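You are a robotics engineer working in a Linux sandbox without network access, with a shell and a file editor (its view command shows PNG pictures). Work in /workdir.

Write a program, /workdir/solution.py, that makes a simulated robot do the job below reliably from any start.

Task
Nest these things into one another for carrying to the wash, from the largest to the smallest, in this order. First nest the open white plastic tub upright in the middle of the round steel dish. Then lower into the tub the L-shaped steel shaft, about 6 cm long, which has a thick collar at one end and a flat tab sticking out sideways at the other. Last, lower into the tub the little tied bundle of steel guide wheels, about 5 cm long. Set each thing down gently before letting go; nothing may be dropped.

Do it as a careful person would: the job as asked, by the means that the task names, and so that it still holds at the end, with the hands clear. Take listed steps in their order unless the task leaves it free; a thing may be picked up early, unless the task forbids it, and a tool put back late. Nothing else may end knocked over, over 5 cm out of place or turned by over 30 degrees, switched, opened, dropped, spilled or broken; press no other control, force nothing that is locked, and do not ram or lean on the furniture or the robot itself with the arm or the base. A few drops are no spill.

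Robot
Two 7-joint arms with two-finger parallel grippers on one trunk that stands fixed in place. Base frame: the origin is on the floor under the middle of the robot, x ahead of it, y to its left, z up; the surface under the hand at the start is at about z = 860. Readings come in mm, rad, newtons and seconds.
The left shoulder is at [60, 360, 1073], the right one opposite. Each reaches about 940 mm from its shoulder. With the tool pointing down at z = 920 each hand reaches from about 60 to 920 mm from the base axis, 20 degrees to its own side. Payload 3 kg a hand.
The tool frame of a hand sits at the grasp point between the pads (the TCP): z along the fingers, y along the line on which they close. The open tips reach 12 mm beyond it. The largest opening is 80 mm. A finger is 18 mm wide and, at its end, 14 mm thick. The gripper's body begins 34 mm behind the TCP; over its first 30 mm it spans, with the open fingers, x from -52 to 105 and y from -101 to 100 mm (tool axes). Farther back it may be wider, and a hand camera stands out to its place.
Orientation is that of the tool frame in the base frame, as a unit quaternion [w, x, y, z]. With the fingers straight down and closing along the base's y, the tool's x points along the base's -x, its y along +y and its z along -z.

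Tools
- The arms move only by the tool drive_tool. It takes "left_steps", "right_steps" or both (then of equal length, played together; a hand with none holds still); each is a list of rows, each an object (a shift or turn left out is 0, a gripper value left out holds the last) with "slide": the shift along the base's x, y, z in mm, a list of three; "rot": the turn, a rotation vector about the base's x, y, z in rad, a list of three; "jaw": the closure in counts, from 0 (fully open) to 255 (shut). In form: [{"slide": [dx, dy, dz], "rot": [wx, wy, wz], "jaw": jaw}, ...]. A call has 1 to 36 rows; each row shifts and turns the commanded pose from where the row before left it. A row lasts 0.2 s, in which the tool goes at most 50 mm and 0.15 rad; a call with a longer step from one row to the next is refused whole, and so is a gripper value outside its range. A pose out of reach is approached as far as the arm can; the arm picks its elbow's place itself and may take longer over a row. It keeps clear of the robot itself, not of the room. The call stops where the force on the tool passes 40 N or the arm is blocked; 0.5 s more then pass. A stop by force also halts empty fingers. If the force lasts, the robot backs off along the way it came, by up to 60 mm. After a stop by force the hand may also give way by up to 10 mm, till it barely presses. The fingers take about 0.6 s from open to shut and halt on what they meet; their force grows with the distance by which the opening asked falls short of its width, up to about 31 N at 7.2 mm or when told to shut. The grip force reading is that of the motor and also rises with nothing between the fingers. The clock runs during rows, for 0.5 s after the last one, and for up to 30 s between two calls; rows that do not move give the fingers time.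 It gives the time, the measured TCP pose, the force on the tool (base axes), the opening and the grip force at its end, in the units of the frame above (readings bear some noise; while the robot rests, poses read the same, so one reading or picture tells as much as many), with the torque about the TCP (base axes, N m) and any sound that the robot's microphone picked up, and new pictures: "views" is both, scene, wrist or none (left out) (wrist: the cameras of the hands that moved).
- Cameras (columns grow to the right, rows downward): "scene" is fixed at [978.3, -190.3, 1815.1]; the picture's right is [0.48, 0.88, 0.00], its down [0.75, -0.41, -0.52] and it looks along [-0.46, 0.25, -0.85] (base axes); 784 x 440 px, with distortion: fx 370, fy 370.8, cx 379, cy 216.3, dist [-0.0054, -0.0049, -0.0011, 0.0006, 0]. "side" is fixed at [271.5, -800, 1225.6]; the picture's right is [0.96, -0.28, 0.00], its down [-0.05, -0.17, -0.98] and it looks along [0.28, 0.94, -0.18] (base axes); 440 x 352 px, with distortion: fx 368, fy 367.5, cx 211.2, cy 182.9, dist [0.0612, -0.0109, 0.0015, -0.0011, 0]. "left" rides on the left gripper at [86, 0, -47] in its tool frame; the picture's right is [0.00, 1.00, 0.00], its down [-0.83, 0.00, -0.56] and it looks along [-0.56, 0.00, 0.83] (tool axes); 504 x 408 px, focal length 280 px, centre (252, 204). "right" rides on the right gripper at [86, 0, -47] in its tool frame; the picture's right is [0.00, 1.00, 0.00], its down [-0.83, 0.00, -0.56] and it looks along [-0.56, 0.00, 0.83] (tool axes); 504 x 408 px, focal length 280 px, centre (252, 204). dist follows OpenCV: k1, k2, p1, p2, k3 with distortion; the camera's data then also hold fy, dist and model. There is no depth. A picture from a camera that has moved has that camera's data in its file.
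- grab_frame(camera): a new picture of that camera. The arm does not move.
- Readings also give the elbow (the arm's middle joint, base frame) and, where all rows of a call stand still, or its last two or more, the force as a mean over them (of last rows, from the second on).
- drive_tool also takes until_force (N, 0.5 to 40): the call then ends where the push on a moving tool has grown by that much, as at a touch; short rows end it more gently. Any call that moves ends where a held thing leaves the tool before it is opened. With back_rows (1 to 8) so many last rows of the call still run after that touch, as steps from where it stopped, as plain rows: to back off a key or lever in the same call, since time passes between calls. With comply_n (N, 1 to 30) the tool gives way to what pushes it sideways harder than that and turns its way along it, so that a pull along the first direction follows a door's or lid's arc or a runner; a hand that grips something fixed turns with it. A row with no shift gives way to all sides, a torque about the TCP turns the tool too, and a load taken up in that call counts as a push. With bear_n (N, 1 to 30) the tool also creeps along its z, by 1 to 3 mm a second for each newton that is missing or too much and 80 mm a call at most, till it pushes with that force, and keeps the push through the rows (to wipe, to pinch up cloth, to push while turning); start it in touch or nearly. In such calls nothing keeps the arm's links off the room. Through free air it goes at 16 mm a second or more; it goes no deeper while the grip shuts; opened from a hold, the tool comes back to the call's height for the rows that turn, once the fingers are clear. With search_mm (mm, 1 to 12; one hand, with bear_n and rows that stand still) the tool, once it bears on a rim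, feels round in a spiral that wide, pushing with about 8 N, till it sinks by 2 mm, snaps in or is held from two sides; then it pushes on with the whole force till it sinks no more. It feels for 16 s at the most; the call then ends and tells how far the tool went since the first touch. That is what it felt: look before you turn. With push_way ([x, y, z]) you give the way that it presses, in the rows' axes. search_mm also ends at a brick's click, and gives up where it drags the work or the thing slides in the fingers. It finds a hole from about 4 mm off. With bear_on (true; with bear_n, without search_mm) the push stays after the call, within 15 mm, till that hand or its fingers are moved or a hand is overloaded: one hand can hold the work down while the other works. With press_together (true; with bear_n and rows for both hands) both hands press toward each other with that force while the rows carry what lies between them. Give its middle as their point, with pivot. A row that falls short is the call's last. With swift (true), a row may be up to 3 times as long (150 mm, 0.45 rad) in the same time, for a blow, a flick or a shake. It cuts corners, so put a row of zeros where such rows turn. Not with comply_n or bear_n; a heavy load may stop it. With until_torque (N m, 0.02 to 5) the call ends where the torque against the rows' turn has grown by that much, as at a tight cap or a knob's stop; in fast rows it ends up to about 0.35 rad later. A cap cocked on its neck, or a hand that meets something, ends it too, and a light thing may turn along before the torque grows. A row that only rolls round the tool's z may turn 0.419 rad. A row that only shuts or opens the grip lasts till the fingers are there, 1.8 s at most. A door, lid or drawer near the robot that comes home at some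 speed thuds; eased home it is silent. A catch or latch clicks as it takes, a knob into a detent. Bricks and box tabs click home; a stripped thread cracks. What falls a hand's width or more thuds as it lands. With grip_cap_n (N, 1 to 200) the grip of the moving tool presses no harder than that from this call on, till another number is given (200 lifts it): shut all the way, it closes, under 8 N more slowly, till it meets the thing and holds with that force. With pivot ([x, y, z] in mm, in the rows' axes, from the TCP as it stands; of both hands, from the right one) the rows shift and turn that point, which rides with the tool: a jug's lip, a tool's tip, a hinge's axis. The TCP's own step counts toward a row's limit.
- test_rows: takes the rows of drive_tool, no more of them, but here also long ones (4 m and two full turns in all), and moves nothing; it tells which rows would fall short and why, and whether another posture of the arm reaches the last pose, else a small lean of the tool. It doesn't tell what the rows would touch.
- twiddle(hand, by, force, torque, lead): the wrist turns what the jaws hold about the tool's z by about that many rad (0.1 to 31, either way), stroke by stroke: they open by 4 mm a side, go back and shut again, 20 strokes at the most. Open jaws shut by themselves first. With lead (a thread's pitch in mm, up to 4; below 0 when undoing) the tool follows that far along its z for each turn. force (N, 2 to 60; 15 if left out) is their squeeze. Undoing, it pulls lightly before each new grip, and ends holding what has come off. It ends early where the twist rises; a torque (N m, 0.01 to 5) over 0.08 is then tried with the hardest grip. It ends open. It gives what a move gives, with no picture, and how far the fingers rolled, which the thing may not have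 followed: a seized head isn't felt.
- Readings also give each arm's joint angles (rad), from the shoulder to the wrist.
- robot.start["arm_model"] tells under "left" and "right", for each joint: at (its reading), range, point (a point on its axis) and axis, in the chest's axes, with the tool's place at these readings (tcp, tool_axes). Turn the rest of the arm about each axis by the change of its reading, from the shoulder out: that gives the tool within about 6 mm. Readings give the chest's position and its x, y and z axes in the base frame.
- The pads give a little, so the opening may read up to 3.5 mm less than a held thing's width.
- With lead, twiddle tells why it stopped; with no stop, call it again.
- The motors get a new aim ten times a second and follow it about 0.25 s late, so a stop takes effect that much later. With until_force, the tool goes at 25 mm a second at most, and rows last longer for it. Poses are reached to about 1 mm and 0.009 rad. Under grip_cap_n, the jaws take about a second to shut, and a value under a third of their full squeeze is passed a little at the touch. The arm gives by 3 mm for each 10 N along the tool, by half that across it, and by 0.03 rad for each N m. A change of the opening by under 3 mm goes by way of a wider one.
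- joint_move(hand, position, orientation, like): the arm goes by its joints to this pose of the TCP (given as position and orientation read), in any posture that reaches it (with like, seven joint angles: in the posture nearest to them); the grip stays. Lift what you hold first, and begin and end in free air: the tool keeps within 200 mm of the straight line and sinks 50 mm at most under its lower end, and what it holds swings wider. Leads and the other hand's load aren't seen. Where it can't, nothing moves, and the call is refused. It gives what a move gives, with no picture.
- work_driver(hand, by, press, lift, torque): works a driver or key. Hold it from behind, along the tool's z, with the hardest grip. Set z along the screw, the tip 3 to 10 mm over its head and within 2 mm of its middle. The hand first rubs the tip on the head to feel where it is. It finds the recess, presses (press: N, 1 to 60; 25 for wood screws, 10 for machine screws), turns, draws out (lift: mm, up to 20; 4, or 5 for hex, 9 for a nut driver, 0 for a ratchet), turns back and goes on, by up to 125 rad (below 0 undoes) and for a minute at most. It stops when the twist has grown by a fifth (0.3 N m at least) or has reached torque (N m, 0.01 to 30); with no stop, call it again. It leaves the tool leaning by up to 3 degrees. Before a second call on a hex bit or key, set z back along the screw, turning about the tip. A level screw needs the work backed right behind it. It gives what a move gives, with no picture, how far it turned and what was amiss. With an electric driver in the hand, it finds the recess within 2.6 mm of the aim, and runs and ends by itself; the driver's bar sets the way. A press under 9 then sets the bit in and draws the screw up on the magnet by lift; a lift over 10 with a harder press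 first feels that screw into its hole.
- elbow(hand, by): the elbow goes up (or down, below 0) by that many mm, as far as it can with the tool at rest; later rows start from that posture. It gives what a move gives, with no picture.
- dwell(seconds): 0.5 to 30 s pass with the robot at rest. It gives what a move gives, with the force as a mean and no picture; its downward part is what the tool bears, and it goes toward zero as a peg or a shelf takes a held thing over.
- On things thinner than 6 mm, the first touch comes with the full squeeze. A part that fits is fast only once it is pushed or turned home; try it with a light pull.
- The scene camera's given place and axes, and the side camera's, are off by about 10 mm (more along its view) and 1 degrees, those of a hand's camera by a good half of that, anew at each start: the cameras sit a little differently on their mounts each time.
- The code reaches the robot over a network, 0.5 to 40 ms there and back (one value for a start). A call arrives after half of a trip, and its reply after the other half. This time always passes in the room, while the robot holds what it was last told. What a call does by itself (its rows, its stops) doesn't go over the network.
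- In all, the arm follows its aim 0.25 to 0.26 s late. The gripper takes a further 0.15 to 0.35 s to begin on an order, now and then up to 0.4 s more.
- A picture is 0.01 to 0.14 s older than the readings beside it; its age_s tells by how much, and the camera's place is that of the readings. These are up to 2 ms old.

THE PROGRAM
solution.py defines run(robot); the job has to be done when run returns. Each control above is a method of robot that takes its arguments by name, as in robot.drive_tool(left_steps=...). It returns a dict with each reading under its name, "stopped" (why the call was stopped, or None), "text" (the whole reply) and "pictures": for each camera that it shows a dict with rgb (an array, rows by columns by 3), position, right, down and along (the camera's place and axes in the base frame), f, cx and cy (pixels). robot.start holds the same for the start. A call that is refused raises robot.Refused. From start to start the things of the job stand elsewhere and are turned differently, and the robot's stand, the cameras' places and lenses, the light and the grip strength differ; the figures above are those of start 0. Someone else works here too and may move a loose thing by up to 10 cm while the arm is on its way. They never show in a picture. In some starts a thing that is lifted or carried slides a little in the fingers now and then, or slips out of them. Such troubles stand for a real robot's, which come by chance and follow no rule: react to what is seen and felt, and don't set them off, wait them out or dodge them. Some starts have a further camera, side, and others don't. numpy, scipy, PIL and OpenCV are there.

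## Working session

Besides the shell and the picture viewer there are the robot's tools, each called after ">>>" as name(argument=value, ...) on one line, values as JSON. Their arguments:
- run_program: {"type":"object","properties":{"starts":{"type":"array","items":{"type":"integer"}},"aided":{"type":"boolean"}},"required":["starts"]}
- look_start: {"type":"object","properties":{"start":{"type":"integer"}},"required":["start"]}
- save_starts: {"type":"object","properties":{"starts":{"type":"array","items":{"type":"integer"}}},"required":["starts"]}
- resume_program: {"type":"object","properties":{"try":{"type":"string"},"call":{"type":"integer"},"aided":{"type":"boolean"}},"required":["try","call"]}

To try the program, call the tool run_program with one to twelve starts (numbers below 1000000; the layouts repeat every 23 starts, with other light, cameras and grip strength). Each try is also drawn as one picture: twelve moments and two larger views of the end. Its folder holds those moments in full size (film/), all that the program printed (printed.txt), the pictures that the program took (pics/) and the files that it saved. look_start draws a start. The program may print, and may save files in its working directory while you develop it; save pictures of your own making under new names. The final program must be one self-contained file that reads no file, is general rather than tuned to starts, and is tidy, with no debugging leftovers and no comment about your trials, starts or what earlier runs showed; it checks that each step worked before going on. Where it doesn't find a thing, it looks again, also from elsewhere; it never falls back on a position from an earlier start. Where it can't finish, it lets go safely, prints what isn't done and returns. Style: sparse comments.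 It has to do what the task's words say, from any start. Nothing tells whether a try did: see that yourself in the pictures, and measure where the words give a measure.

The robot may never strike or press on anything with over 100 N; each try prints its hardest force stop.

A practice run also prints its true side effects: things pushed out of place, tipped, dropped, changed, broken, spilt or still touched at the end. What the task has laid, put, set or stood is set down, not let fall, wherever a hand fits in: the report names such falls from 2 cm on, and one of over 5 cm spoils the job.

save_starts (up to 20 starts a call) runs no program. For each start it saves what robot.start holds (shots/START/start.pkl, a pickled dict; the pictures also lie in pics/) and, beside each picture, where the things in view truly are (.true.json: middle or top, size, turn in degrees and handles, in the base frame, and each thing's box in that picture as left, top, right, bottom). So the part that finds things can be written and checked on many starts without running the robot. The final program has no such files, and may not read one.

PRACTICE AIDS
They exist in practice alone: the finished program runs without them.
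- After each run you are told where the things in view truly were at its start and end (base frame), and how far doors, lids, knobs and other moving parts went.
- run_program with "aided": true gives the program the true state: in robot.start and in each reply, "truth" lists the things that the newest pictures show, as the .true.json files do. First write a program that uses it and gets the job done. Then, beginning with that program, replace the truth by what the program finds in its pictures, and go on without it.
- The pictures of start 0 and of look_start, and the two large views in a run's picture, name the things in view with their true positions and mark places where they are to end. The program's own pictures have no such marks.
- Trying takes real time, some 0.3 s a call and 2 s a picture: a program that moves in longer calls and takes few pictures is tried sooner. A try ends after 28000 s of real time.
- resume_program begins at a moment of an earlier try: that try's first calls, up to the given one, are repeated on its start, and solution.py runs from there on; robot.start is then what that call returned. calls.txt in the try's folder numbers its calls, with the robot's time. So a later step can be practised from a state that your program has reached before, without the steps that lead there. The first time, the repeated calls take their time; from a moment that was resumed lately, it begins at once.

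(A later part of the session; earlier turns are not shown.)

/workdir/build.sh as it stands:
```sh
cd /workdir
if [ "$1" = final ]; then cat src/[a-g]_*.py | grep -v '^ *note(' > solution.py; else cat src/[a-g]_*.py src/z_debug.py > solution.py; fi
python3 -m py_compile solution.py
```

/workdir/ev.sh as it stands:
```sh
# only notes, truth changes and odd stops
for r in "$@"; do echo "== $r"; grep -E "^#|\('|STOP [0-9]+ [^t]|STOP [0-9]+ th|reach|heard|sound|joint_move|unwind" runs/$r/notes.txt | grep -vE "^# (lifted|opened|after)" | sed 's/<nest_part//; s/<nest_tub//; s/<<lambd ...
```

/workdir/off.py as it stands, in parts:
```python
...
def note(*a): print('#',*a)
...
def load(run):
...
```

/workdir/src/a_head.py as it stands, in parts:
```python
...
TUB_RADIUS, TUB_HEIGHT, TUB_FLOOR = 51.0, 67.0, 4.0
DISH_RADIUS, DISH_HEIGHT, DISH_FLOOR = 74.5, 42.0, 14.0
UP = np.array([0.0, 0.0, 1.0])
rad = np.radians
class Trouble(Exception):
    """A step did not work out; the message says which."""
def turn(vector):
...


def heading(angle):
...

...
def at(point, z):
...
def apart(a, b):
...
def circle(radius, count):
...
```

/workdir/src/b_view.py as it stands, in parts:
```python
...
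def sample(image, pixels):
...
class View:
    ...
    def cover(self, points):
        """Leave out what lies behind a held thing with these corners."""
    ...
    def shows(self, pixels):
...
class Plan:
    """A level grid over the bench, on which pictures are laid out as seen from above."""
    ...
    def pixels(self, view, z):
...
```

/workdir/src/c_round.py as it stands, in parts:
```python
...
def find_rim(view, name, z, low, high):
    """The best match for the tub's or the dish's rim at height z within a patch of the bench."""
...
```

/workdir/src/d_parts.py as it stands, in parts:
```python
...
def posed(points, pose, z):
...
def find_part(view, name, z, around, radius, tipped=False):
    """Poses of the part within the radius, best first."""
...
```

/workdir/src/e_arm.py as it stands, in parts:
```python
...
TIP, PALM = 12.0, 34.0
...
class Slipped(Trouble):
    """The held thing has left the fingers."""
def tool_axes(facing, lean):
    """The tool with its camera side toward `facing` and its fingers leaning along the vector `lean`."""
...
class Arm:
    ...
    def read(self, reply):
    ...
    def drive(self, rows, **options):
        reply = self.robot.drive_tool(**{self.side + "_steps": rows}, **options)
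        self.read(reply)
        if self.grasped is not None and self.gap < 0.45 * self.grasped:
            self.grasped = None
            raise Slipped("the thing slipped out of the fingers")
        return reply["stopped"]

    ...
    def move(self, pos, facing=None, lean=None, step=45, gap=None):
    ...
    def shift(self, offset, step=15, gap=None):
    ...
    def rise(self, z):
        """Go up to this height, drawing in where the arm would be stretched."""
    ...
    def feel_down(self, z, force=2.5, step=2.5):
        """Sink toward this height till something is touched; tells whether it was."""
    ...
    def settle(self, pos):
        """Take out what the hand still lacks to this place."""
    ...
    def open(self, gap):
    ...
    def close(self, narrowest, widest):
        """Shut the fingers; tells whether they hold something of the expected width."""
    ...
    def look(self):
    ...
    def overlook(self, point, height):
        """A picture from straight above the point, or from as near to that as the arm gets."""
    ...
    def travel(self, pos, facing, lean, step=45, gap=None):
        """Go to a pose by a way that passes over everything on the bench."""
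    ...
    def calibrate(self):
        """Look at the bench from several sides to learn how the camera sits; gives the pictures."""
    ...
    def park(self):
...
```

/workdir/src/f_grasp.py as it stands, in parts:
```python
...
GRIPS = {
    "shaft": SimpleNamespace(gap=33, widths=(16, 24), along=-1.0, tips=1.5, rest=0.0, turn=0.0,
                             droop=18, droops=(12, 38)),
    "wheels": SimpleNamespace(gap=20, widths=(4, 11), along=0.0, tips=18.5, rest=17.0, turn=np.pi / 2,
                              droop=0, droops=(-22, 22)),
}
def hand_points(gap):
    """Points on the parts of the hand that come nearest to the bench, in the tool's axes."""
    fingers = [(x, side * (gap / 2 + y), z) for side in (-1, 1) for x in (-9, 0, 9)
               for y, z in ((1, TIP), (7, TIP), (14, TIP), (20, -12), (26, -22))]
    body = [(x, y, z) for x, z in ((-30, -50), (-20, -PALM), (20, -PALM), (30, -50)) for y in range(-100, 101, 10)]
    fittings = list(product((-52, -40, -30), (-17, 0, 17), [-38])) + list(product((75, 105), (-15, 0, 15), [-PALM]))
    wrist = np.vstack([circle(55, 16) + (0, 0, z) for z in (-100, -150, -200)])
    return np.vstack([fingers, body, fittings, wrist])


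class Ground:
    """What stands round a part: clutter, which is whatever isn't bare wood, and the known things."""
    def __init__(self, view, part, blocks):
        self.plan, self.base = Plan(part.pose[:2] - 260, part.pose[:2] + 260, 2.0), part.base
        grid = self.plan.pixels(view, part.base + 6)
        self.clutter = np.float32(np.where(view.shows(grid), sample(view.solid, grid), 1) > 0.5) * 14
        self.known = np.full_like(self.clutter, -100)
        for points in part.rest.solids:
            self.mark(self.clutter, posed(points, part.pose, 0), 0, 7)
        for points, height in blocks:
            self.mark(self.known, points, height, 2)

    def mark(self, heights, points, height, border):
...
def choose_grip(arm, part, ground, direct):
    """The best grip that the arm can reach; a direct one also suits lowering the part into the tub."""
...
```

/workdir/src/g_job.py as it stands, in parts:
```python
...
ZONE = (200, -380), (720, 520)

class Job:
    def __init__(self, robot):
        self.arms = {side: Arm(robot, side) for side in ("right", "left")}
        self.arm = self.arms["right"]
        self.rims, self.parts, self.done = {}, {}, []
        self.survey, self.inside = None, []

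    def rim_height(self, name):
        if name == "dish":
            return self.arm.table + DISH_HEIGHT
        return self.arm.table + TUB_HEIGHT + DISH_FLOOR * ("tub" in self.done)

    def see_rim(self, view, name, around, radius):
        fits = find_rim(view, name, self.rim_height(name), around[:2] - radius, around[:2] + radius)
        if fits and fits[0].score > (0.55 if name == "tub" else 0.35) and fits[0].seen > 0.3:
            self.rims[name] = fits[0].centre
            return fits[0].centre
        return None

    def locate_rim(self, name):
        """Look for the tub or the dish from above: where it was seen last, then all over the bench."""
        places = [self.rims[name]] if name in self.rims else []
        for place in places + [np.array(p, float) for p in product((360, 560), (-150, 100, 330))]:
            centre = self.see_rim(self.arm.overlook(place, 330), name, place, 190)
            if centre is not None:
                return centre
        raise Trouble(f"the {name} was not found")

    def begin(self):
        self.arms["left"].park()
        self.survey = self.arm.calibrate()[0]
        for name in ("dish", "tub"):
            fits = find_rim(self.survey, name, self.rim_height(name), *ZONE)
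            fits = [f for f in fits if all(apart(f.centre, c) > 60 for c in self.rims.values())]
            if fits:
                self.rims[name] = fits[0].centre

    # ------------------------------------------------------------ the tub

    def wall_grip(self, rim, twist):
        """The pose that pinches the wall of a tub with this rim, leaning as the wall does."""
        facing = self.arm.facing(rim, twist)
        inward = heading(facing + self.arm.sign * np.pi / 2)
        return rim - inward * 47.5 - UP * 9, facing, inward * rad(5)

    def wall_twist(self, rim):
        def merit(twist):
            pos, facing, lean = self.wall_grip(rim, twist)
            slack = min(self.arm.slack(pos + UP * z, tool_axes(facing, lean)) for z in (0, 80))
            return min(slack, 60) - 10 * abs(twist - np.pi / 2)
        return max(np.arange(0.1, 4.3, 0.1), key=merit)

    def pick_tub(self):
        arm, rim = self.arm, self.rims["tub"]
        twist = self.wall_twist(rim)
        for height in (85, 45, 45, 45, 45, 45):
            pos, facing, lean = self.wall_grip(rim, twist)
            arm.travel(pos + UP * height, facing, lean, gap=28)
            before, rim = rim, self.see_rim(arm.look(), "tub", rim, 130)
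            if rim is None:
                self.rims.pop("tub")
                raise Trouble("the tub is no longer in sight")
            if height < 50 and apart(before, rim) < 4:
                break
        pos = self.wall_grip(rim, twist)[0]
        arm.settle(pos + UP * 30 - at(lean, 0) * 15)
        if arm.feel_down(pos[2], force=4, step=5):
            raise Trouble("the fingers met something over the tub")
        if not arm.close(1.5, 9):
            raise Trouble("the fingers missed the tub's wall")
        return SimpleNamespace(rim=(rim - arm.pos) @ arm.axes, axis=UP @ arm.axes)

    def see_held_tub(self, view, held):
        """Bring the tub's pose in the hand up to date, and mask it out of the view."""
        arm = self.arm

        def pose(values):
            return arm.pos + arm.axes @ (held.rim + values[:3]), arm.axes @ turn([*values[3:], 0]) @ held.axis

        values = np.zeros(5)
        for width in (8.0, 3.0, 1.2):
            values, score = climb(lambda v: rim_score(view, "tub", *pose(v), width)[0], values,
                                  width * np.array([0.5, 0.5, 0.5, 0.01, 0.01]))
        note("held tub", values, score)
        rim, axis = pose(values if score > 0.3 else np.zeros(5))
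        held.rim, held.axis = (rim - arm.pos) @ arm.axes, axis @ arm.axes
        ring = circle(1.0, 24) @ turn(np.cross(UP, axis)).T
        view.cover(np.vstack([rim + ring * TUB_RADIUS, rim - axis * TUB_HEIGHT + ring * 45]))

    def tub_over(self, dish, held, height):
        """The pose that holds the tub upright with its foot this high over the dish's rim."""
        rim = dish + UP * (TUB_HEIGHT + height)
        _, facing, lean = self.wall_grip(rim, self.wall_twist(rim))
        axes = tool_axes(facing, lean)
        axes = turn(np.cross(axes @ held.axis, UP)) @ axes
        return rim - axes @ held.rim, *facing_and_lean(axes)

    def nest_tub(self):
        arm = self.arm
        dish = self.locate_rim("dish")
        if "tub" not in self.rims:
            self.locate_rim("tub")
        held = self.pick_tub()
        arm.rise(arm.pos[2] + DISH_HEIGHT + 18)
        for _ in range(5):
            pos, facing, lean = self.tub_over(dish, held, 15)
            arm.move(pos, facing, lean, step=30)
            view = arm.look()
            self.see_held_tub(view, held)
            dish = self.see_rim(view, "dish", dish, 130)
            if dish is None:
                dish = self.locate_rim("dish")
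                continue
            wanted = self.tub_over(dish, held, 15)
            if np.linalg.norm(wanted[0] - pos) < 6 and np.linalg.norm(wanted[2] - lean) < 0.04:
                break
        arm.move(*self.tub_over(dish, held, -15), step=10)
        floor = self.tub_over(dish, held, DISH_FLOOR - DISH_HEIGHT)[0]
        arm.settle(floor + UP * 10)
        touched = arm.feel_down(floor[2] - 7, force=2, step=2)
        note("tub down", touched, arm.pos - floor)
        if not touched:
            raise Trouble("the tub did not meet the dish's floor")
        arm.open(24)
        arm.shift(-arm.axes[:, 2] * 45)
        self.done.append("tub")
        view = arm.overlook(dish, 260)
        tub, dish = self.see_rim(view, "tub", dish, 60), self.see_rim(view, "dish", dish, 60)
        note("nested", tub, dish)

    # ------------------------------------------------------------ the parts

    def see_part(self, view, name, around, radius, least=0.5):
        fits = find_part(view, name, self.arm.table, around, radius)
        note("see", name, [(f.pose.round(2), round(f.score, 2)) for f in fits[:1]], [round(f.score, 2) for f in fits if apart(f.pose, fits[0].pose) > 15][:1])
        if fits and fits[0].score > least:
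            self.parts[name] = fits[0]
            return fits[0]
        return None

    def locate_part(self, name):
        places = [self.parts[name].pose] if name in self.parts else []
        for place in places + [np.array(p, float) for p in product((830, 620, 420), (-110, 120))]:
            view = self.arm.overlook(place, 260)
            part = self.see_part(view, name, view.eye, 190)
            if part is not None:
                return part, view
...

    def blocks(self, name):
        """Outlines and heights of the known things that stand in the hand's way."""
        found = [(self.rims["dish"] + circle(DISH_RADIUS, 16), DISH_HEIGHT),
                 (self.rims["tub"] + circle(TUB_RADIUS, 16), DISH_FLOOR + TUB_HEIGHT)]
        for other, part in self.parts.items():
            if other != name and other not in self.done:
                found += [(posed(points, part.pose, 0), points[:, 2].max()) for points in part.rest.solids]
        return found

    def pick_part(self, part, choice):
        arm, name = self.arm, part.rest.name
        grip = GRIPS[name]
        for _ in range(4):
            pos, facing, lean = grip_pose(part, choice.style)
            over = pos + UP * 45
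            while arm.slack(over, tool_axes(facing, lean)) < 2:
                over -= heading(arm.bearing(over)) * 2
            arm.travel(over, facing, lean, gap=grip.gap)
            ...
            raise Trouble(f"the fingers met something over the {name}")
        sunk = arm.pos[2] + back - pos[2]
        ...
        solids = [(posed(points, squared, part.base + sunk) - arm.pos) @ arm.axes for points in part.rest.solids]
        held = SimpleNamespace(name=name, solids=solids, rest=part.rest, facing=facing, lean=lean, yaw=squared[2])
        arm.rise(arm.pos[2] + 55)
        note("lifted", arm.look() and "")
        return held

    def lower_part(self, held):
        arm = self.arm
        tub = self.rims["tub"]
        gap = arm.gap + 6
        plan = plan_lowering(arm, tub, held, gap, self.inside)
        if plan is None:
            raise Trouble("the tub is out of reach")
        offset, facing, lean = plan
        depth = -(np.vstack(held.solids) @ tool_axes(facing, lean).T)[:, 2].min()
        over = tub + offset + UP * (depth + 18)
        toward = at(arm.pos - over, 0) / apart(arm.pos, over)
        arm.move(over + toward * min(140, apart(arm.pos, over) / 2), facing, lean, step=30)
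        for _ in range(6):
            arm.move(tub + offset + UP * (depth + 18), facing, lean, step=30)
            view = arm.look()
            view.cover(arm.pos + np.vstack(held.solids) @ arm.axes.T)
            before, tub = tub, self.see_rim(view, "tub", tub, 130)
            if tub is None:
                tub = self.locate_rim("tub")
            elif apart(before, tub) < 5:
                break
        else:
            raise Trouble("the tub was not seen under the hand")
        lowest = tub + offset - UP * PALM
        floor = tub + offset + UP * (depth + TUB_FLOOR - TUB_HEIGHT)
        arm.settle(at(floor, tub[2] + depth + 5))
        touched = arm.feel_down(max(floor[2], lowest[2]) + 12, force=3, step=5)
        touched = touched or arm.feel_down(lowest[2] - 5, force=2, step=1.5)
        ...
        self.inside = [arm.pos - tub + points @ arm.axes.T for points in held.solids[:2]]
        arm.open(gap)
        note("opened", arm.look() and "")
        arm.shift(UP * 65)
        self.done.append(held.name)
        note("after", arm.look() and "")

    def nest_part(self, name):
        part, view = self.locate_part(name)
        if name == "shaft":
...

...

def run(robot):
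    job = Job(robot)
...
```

```bash
cd /workdir; sh ev.sh 008_start1 008_start3 008_start10; sh ev.sh 008_start0 008_start4 008_start5 | grep -E "==|tub|lower|pick " | cut -c1-170
```

```text
== 008_start1
4 PIC 0 calibrate<begin [('tub',[395,-57,894],85,0),('dish',[521,312,881],101,0),('shaft',[904,-74,869],-9,7),('wheels',[835,-70,875],97,0)]
25 PIC 8 look [('tub',[521,311,956],98,0)]
# held tub [ -4.42 -10.06 5.23 0.2 -0.08] 0.38876235485076904
27 PIC 9 look [('tub',[517,292,958],98,12)]
# held tub [ 1.58 -0.24 2.9 0.01 -0.01] 0.16292694211006165
# tub down True [0.82 0.31 1.84]
34 PIC 10 overlook [('tub',[517,294,908],97,0),('dish',[521,311,881],101,0)]
# nested [517.32 294.4 942.44] [521.47 311.12 905.51]
# see shaft [(([884.84,-78.87, 6. ]),0.56)] [0.35]
# see wheels [(([836.03,-71.15, 1.6 ]),0.64)] [0.38]
# choice (cost=6.735064552490822,style=(0,0,28,0),direct=True)
# see shaft [(([884.31,-79.5 , 6.01]),0.7)] [0.2]
# pick shaft (0,0,28,0) True [ 0.77 0.43 -2.24] 
# closed 19.9 [-0.03 0.43 -1.14] 
50 PIC 15 pick_part [('shaft',[904,-74,924],-9,7)]
53 PIC 16 lower_part [('shaft',[520,304,979],30,35)]
57 PIC 17 lower_part [('shaft',[519,307,898],30,35)]
# lower shaft [-10. -0. 0.] 0.36075226141965544 [0. 0. 0.] 36.115509394916046 True [ 0.3 1.37 -0.54] [0.3 1.37 6.57] 
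59 PIC 18 lower_part [('tub',[516,295,908],97,0),('shaft',[517,306,887],29,7)]
# see wheels [(([835.53,-69.69, 1.65]),0.56)] [0.21]
# choice (cost=3.9473376741658694,style=(1,0,8,0),direct=True)
# see wheels [(([837.18,-70.47, 1.66]),0.77)] []
69 PIC 22 pick_part [('wheels',[835,-70,874],97,0)]
# pick wheels (1,0,8,0) True [-1.17 -0.34 -3.26] 
73 PIC 23 pick_part [('wheels',[835,-71,875],97,1)]
# closed 7.3 [ 0.33 -0.24 -1.56] 
75 PIC 24 pick_part [('wheels',[837,-70,930],97,1)]
78 PIC 25 lower_part [('wheels',[514,315,978],10,13)]
83 PIC 26 lower_part [('shaft',[517,308,885],27,14),('wheels',[513,317,898],9,14)]
# lower wheels [-18. -1.5 0. ] -1.439064251382943 [0.06 0.09 0. ] 32.47041276646144 True [-0. 0.78 2.18] [-0. 0.78 5.65] 
85 PIC 27 lower_part [('wheels',[512,324,895],9,12)]
== 008_start3
4 PIC 0 calibrate<begin [('tub',[458,-45,894],91,0),('dish',[412,289,881],-85,0),('shaft',[904,-124,869],-9,7),('wheels',[835,-120,875],97,0)]
18 PIC 7 pick_tub [('tub',[425,-97,894],91,0)]
28 PIC 9 look [('tub',[412,288,954],116,0)]
# held tub [ 0.27 -0.1 3.08 0.01 0.04] 0.41966503858566284
30 PIC 10 look [('tub',[410,287,954],116,3)]
# held tub [-1.83 -2.34 4.1 0.01 0.03] 0.4803658127784729
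# tub down True [ 0.53 0.25 -4.43]
37 PIC 11 overlook [('tub',[409,284,908],116,0)]
# nested [409.26 283.2 941.71] [412.03 288.59 905.01]
# see shaft [(([ 884.39,-128.9 , 6. ]),0.59)] [0.35]
# see wheels [(([ 836.07,-120.12, 1.65]),0.69)] [0.31]
# choice (cost=3.332740633598074,style=(0,0,20,0),direct=True)
# see shaft [(([ 883.73,-128.81, -0.27]),0.7)] [0.23]
# pick shaft (0,0,20,0) True [ 0.37 0.8 -0.97] 
51 PIC 15 pick_part [('shaft',[905,-124,869],-7,7)]
# closed 20.3 [-0.33 -0.1 0.53] 
53 PIC 16 pick_part [('shaft',[904,-123,924],-7,7)]
56 PIC 17 lower_part [('shaft',[410,294,974],36,27)]
61 PIC 18 lower_part [('shaft',[411,296,895],36,27)]
# lower shaft [-12. -0. 0.] 0.47334198518133974 [0. 0. 0.] 30.714770266356055 True [1.12 0.91 1.21] [1.12 0.91 2.93] 
63 PIC 19 lower_part [('tub',[408,283,908],115,0),('shaft',[410,295,887],35,7)]
# see wheels [(([ 836.07,-119.9 , 1.65]),0.67)] [0.22]
# choice (cost=1.6665304512492864,style=(1,0,4,0),direct=True)
# see wheels [(([ 836.7 ,-119.8 , 1.65]),0.83)] []
# pick wheels (1,0,4,0) True [-0.15 -1.16 -2.41] 
78 PIC 24 pick_part [('wheels',[835,-120,875],96,1)]
# closed 7.1 [ 0.45 -0.46 -0.21] 
80 PIC 25 pick_part [('wheels',[835,-119,929],96,1)]
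83 PIC 26 lower_part [('wheels',[404,309,974],16,4)]
88 PIC 27 lower_part [('shaft',[409,297,885],33,14),('wheels',[402,307,898],16,4)]
# lower wheels [-22. -0. 0.] -1.3264527086543998 [0. 0. 0.] 30.816067341209177 True [ 0.46 -0.28 5.44] [ 0.46 -0.28 7.26] 
90 PIC 28 lower_part [('shaft',[410,297,885],33,14),('wheels',[401,310,895],16,12)]
== 008_start10
4 PIC 0 calibrate<begin [('tub',[511,-64,894],-68,0),('dish',[428,220,881],-71,0),('shaft',[954,-174,869],-9,7),('wheels',[885,-170,875],97,0)]
25 PIC 8 look [('tub',[428,219,954],-45,0)]
# held tub [-0.64 -0.79 4.48 -0. 0.04] 0.4014284610748291
27 PIC 9 look [('tub',[427,217,957],-45,3)]
# held tub [-0.45 0.07 2.14 -0.02 0.03] 0.40775781869888306
29 PIC 10 look [('tub',[427,217,958],-45,4)]
# held tub [ 0.47 -2.98 2.23 0.03 0.04] 0.4142886996269226
31 PIC 11 look [('tub',[423,215,961],-45,7)]
# held tub [-1.61 -1.71 2.39 0.01 0.01] 0.4509495794773102
# tub down False [-0.61 0.83 -6.31]
35 PIC 12 look [('tub',[423,213,913],-45,7)]
# TROUBLE the tub did not meet the dish's floor 
== 008_start0
4 PIC 0 calibrate<begin [('tub',[425,-8,894],23,0),('dish',[347,283,881],-86,0),('shaft',[904,-74,869],-9,7),('wheels',[835,-70,875],97,0)]
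25 PIC 8 look [('tub',[347,283,955],46,0)]
# held tub [2.84 0.98 0.88 0. 0.05] 0.2967432141304016
# tub down True [ 1.14 1.12 -0.36]
32 PIC 9 overlook [('tub',[348,283,908],46,0)]
# pick shaft (0,0,28,0) True [-0.67 -0.1 -2.67] 
49 PIC 15 lower_part [('shaft',[351,296,981],40,35)]
53 PIC 16 lower_part [('shaft',[349,295,898],40,35)]
# lower shaft [-10. 0. 0.] 0.5480171475049801 [0. 0. 0.] 36.6661525588129 True [-0.68 0.08 -0.42] [-0.68 0.08 7.25] 
55 PIC 17 lower_part [('shaft',[348,293,887],39,7)]
# pick wheels (1,0,10,0) True [ 0.35 -0.48 -3.13] 
74 PIC 24 lower_part [('wheels',[342,304,973],20,10)]
79 PIC 25 lower_part [('shaft',[347,294,885],38,14),('wheels',[343,303,899],20,10)]
# lower wheels [-18. 0. 0.] -1.2518061198102572 [0. 0. 0.] 31.477468527028673 True [ 0.84 -0.49 4.27] [ 0.84 -0.49 6.75] 
81 PIC 26 lower_part [('wheels',[341,310,895],24,12)]
== 008_start4
4 PIC 0 calibrate<begin [('tub',[357,-113,894],112,0),('dish',[399,113,881],169,0),('shaft',[854,-124,869],-9,7),('wheels',[785,-120,875],97,0)]
26 PIC 8 look [('tub',[395,113,956],-163,0)]
# held tub [ 0.21 2.32 0.83 -0.01 0.03] 0.3110272288322449
# tub down True [-0.97 -0.58 -0.45]
33 PIC 9 overlook [('tub',[396,114,908],-163,0)]
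# pick shaft (0,0,18,0) True [ 1.11 0.82 -0.6 ] 
51 PIC 15 lower_part [('shaft',[398,124,973],28,25)]
55 PIC 16 lower_part [('shaft',[400,126,894],28,25)]
# lower shaft [-12. 0. 0.] 0.35335101564979243 [0. 0. 0.] 29.25485477632933 True [1.06 0.61 1.18] [1.06 0.61 1.43] 
57 PIC 17 lower_part [('tub',[396,115,908],-164,0),('shaft',[399,126,887],28,7)]
# pick wheels (1,0,0,0) True [ 0.97 -0.47 -2.51] 
76 PIC 24 lower_part [('wheels',[394,139,973],9,2)]
80 PIC 25 lower_part [('shaft',[398,128,885],26,14),('wheels',[392,138,897],9,2)]
# lower wheels [-22. -0. 0.] -1.445924560407554 [0. 0. 0.] 29.28189263561643 True [-0.81 -0.85 5.37] [-0.81 -0.85 5.65] 
82 PIC 26 lower_part [('tub',[394,117,908],-163,0),('shaft',[398,129,885],27,14),('wheels',[390,142,895],12,9)]
84 PIC 27 lower_part [('wheels',[390,143,895],11,12)]
== 008_start5
4 PIC 0 calibrate<begin [('tub',[458,21,894],-30,0),('dish',[347,201,881],105,0),('shaft',[904,-124,869],-9,7),('wheels',[835,-120,875],97,0)]
26 PIC 8 look [('tub',[346,198,952],-15,0)]
# held tub [ 1.84 -2.47 3.97 0.03 0.02] 0.33518290519714355
# tub down True [ 1. 0.11 -2.51]
33 PIC 9 overlook [('tub',[345,195,908],-15,0)]
# pick shaft (0,0,20,0) True [ 0.26 0.45 -3.5 ] 
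50 PIC 15 lower_part [('shaft',[346,205,978],36,27)]
54 PIC 16 lower_part [('shaft',[348,205,895],36,27)]
# lower shaft [-12. -0. 0.] 0.49246821881555747 [0. 0. 0.] 30.610340193466378 True [ 0.61 -0.18 -0.56] [ 0.61 -0.18 1.05] 
56 PIC 17 lower_part [('tub',[345,193,908],-14,0),('shaft',[346,203,887],37,7)]
# pick wheels (1,0,4,0) True [-0.11 -0.22 -4.55] 
75 PIC 24 lower_part [('wheels',[341,220,974],17,4)]
79 PIC 25 lower_part [('shaft',[345,204,885],36,14),('wheels',[338,217,898],17,5)]
# lower wheels [-22. -0. 0.] -1.3071640947056735 [0. 0. 0.] 30.000225040482114 True [-0.58 1.12 3.96] [-0.58 1.12 4.96] 
81 PIC 26 lower_part [('tub',[343,194,908],-13,0),('shaft',[344,205,885],37,14),('wheels',[335,222,895],18,12)]
```

```bash
cd /workdir; python3 - <<'E'
def sub(f,a,b,cnt=1):
    s=open(f).read(); assert a in s,(f,a); open(f,'w').write(s.replace(a,b,cnt))
f='src/f_grasp.py'
sub(f,"fittings = list(product((-52, -40, -30), (-17, 0, 17), [-38])) + list(product((75, 105), (-15, 0, 15), [-PALM]))",
"fittings = [*product(range(-52, -27, 6), range(-18, 19, 4), [-38]), *product((75, 105), (-15, 0, 15), [-PALM])]")
sub(f,'''        for points, height in blocks:
            self.mark(self.known, points, height, 2)
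''','''        for level in range(0, 90, 2):
            for points in blocks:
                if points[:, 2].max() > level:
                    self.mark(self.known, points[points[:, 2] > level], level + 1, 2)
''')
sub(f,"droops=(12, 38)","droops=(12, 42)")
f='src/e_arm.py'
sub(f,'''        if self.grasped is not None and self.gap < 0.45 * self.grasped:
            self.grasped = None
            raise Slipped("the thing slipped out of the fingers")
''','''        if self.grasped is not None and self.gap < 0.3 * self.grasped:
            self.grasped = None
            raise Slipped("the thing slipped out of the fingers")
''')
f='src/g_job.py'
s=open(f).read()
a=s.index("class Job"); b=s.index("    def see_part(")
s=s[:a]+'''class Job:
    def __init__(self, robot):
        self.arms = {side: Arm(robot, side) for side in ("right", "left")}
        self.arm = self.arms["right"]
        self.rims, self.parts, self.done, self.inside = {}, {}, [], []
        self.held = None

    def rim_height(self, name, place=None):
        if name == "dish":
            return self.arm.table + DISH_HEIGHT
        nested = "tub" in self.done or place is not None and apart(place, self.rims["dish"]) < 25
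        return self.arm.table + TUB_HEIGHT + DISH_FLOOR * nested

    def see_rim(self, view, name, around, radius):
        fits = find_rim(view, name, self.rim_height(name, around), around[:2] - radius, around[:2] + radius)
        note("rim", name, [(f.centre.round(1), round(f.score, 2)) for f in fits[:1]])
        if fits and fits[0].score > (0.5 if name == "tub" else 0.35) and fits[0].seen > 0.3:
            self.rims[name] = fits[0].centre
            return fits[0].centre
        return None

    def locate_rim(self, name):
        """Look for the tub or the dish from above: where it was seen last, then all over the bench."""
        places = [self.rims[name]] if name in self.rims else []
        for place in places + [np.array(p, float) for p in product((360, 560), (-150, 100, 330))]:
            centre = self.see_rim(self.arm.overlook(place, 330), name, place, 190)
            if centre is not None:
                return centre
        raise Trouble(f"the {name} was not found")

    def begin(self):
        self.arms["left"].park()
        survey = self.arm.calibrate()[0]
        for name in ("dish", "tub"):
            fits = find_rim(survey, name, self.rim_height(name), *ZONE)
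            fits = [f for f in fits if all(apart(f.centre, c) > 60 for c in self.rims.values())]
            if fits:
                self.rims[name] = fits[0].centre

    # ------------------------------------------------------------ the tub

    def wall_grip(self, rim, twist):
        """The pose that pinches the wall of a tub with this rim, leaning as the wall does."""
        facing = self.arm.facing(rim, twist)
        inward = heading(facing + self.arm.sign * np.pi / 2)
        return rim - inward * 47 - UP * 15, facing, inward * rad(5)

    def wall_twist(self, rim):
        def merit(twist):
            pos, facing, lean = self.wall_grip(rim, twist)
            slack = min(self.arm.slack(pos + UP * z, tool_axes(facing, lean)) for z in (0, 80))
            return min(slack, 60) - 10 * abs(twist - np.pi / 2)
        return max(np.arange(0.1, 4.3, 0.1), key=merit)

    def pick_tub(self):
        arm, rim = self.arm, self.rims["tub"]
        twist = self.wall_twist(rim)
        for height in (90, 50, 50, 50, 50, 50):
            pos, facing, lean = self.wall_grip(rim, twist)
            arm.travel(pos + UP * height, facing, lean, gap=28)
            before, rim = rim, self.see_rim(arm.look(), "tub", rim, 130)
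            if rim is None:
                raise Trouble("the tub is no longer in sight")
            if height == 50 and apart(before, rim) < 4:
                break
        pos = self.wall_grip(rim, twist)[0]
        arm.settle(pos + UP * 35 - lean * 15)
        if arm.feel_down(pos[2], force=4, step=5):
            raise Trouble("the fingers met something over the tub")
        if not arm.close(1.0, 9):
            raise Trouble("the fingers missed the tub's wall")
        note("closed", arm.gap, arm.pos - pos)
        ring = circle(1.0, 24)
        solid = rim + np.vstack([ring * TUB_RADIUS, ring * 45 - UP * TUB_HEIGHT])
        self.held = SimpleNamespace(name="tub", solids=[(solid - arm.pos) @ arm.axes], rim=(rim - arm.pos) @ arm.axes)

    def tub_over(self, dish, height):
        """The pose that holds the tub upright with its foot this high over the dish's rim."""
        rim = dish + UP * (TUB_HEIGHT + height)
        _, facing, lean = self.wall_grip(rim, self.wall_twist(rim))
        return rim - tool_axes(facing, lean) @ self.held.rim, facing, lean

    def look_past_held(self):
        view = self.arm.look()
        view.cover(self.arm.pos + np.vstack(self.held.solids) @ self.arm.axes.T)
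        return view

    def set_tub(self):
        arm, dish = self.arm, self.rims["dish"]
        if apart(self.rims["tub"], dish) < 25:
            arm.shift(UP * 12)
        else:
            arm.rise(self.tub_over(dish, 15)[0][2])
            for _ in range(6):
                arm.move(*self.tub_over(dish, 15), step=30)
                before, dish = dish, self.see_rim(self.look_past_held(), "dish", dish, 130)
                if dish is None:
                    dish = self.locate_rim("dish")
                elif apart(before, dish) < 6:
                    break
            else:
                raise Trouble("the dish was not seen under the tub")
            arm.move(*self.tub_over(dish, 0), step=10)
        floor = self.tub_over(dish, DISH_FLOOR - DISH_HEIGHT)[0]
        arm.settle(at(floor, arm.pos[2]))
        touched = arm.feel_down(floor[2] + 10, force=2.5, step=5) or arm.feel_down(floor[2] - 14, force=2, step=2)
        note("tub down", touched, arm.pos - floor, arm.look() and "")
        if not touched:
            raise Trouble("the tub did not meet the dish's floor")
        self.held = None
        arm.open(24)
        arm.shift(-arm.axes[:, 2] * 50)
        self.rims["tub"] = at(dish, self.rim_height("tub", dish))

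    def off_centre(self):
        """How far the tub stands from the dish's middle, as seen from above."""
        view = self.arm.overlook(self.rims["tub"], 260)
        dish = self.see_rim(view, "dish", self.rims["dish"], 120)
        tub = self.see_rim(view, "tub", self.rims["dish"], 60)
        if tub is None or dish is None:
            raise Trouble("the tub was not seen standing in the dish")
        return apart(tub, dish)

    def nest_tub(self):
        if self.held is None:
            self.locate_rim("dish")
            if "tub" not in self.rims:
                self.locate_rim("tub")
            self.pick_tub()
        self.set_tub()
        for _ in range(2):
            if self.off_centre() < 5:
                break
            self.pick_tub()
            self.set_tub()

    # ------------------------------------------------------------ the parts

'''+s[b:]
a=s.index("    def blocks("); b=s.index("    def pick_part(")
s=s[:a]+'''    def blocks(self, name):
        """The known things that stand in the hand's way."""
        found = [at(self.rims["dish"], DISH_HEIGHT) + circle(DISH_RADIUS, 16),
                 at(self.rims["tub"], DISH_FLOOR + TUB_HEIGHT) + circle(TUB_RADIUS, 16)]
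        for other, part in self.parts.items():
            if other != name and other not in self.done:
                found += [posed(points, part.pose, 0) for points in part.rest.solids]
        return found

'''+s[b:]
s=s.replace('''        held = SimpleNamespace(name=name, solids=solids, rest=part.rest, facing=facing, lean=lean, yaw=squared[2])
''','''        self.held = SimpleNamespace(name=name, solids=solids, choice=choice, facing=facing, lean=lean,
                                    height=arm.pos[2])
''').replace('''        note("lifted", arm.look() and "")
        return held

    def lower_part(self, held):
        arm = self.arm
''','''        note("lifted", arm.look() and "")

    def free_spot(self):
        """A place on the bare bench that is clear of everything and easy to reach."""
        middle = np.array([520.0, -140.0])
        view, plan = self.arm.overlook(middle, 330), Plan(middle - 260, middle + 260, 2.0)
        grid = plan.pixels(view, self.arm.table)
        light = sample(view.light, grid)
        bare = view.shows(grid) & (sample(view.solid, grid) < 0.5) & (light > np.median(light) - 0.6)
        bare = cv2.medianBlur(bare.astype(np.uint8), 5)
        room = cv2.distanceTransform(bare, cv2.DIST_L2, 5) * plan.cell
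        to_dish, reach = (np.linalg.norm(plan.xy - p[:2], axis=-1) for p in (self.rims["dish"], self.arm.shoulder))
        merit = np.minimum(room, 80) + np.minimum(to_dish, 230) - 0.1 * np.abs(reach - 580)
        return plan.xy[np.unravel_index(np.argmax(merit), merit.shape)]

    def put_down(self, spot):
        """Lay the held part on the bench as it lay before, turned so that it is easy to take again."""
        arm, held = self.arm, self.held
        facing = arm.facing(spot, 0.6 + np.pi * (held.name == "shaft" and held.choice.style[0]))
        arm.move(at(spot, held.height + 55), facing, turn(UP * (facing - held.facing)) @ held.lean, step=30)
        arm.shift(-UP * 35)
        if not arm.feel_down(held.height - 12, force=2, step=2):
            raise Trouble(f"the {held.name} did not meet the bench")
        self.parts[held.name].pose[:2], self.held = spot, None
        arm.open(GRIPS[held.name].gap)
        arm.shift(UP * 50)

    def lower_part(self):
        arm, held = self.arm, self.held
''').replace('''            view = arm.look()
            view.cover(arm.pos + np.vstack(held.solids) @ arm.axes.T)
            before, tub = tub, self.see_rim(view, "tub", tub, 130)
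''','''            before, tub = tub, self.see_rim(self.look_past_held(), "tub", tub, 130)
''').replace('''        arm.open(gap)
        note("opened"''','''        self.held = None
        arm.open(gap)
        note("opened"''').replace('''        self.done.append(held.name)
''','')
a=s.index("    def nest_part("); b=s.index("def run(")
s=s[:a]+'''    def grip_for(self, name, part, view, direct):
        choice = choose_grip(self.arm, part, Ground(view, part, self.blocks(name)), direct)
        note("choice", name, choice)
        return choice

    def move_aside(self, name):
        spot = self.free_spot()
        part, view = self.locate_part(name)
        choice = self.grip_for(name, part, view, False)
        if choice is None:
            raise Trouble(f"the hand can't get at the {name}")
        self.pick_part(part, choice)
        self.put_down(spot)

    def nest_part(self, name):
        for _ in range(3):
            if self.held is not None:
                break
            part, view = self.locate_part(name)
            wheels = self.see_part(view, "wheels", view.eye, 190) if name == "shaft" else None
            choice = self.grip_for(name, part, view, True)
            if choice is not None:
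                self.pick_part(part, choice)
            else:
                self.move_aside("wheels" if wheels is not None and apart(wheels.pose, part.pose) < 110 else name)
        if self.held is None:
            raise Trouble(f"the hand can't get at the {name}")
        self.lower_part()

    def work(self):
        self.begin()
        for name in ("tub", "shaft", "wheels"):
            for _ in range(3):
                try:
                    self.nest_tub() if name == "tub" else self.nest_part(name)
                    self.done.append(name)
                    break
                except Trouble as trouble:
                    print(trouble)
                    note("TROUBLE", trouble, self.arm.look() and "")
                    if self.arm.grasped:
                        raise
                    self.held = None
                    self.arm.open(min(80, self.arm.gap + 12))
                    self.arm.rise(self.arm.table + 150)
                    note("TROUBLE", trouble, self.arm.look() and "")
            else:
                raise Trouble(name)
        note("end", self.off_centre())


'''+s[b:]
open(f,'w').write(s)
E
sh build.sh
cat > t9.py <<'E'
exec(open('off.py').read())
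for run,i in (('007_start0',12),('007_start2',11)):
  L,arm,view=load(run)
  v=view(i)
  sh=find_part(v,'shaft',arm.table,v.eye,190)[0]; wh=find_part(v,'wheels',arm.table,v.eye,190)[0]
  for dx in (-50,0,50):
    arm.shoulder=np.array([60-dx,-360,1073.])
    t=time.time()
    print(run,dx,[c and (round(c.cost,1),c.style) for c in (choose_grip(arm,sh,Ground(v,sh,[posed(p,wh.pose,0) for p in wh.rest.solids]),True),choose_grip(arm,sh,Ground(v,sh,[]),True),choose_grip(arm,wh,Ground(v,wh,[]),True))],time.time()-t)
E
python3 t9.py
```

```text
007_start0 -50 [(2.7, (0, 0, 18, 0)), (2.7, (0, 0, 18, 0)), (0.1, (1, 0, 0, 0))] 0.0554203987121582
007_start0 0 [(6.7, (0, 0, 28, 0)), (6.7, (0, 0, 28, 0)), (4.1, (1, 0, 10, 0))] 0.11963605880737305
007_start0 50 [None, None, (13.2, (1, 6, 22, 0))] 0.48850321769714355
007_start2 -50 [(2.5, (0, 0, 18, 0)), (2.5, (0, 0, 18, 0)), (0.1, (1, 0, 0, 0))] 0.05288505554199219
007_start2 0 [(2.5, (0, 0, 18, 0)), (2.5, (0, 0, 18, 0)), (0.9, (1, 0, 2, 0))] 0.05373215675354004
007_start2 50 [(11.8, (0, 0, 32, 4)), (9.4, (0, 0, 36, 0)), (6.2, (1, 0, 14, 0))] 0.2486097812652588
```

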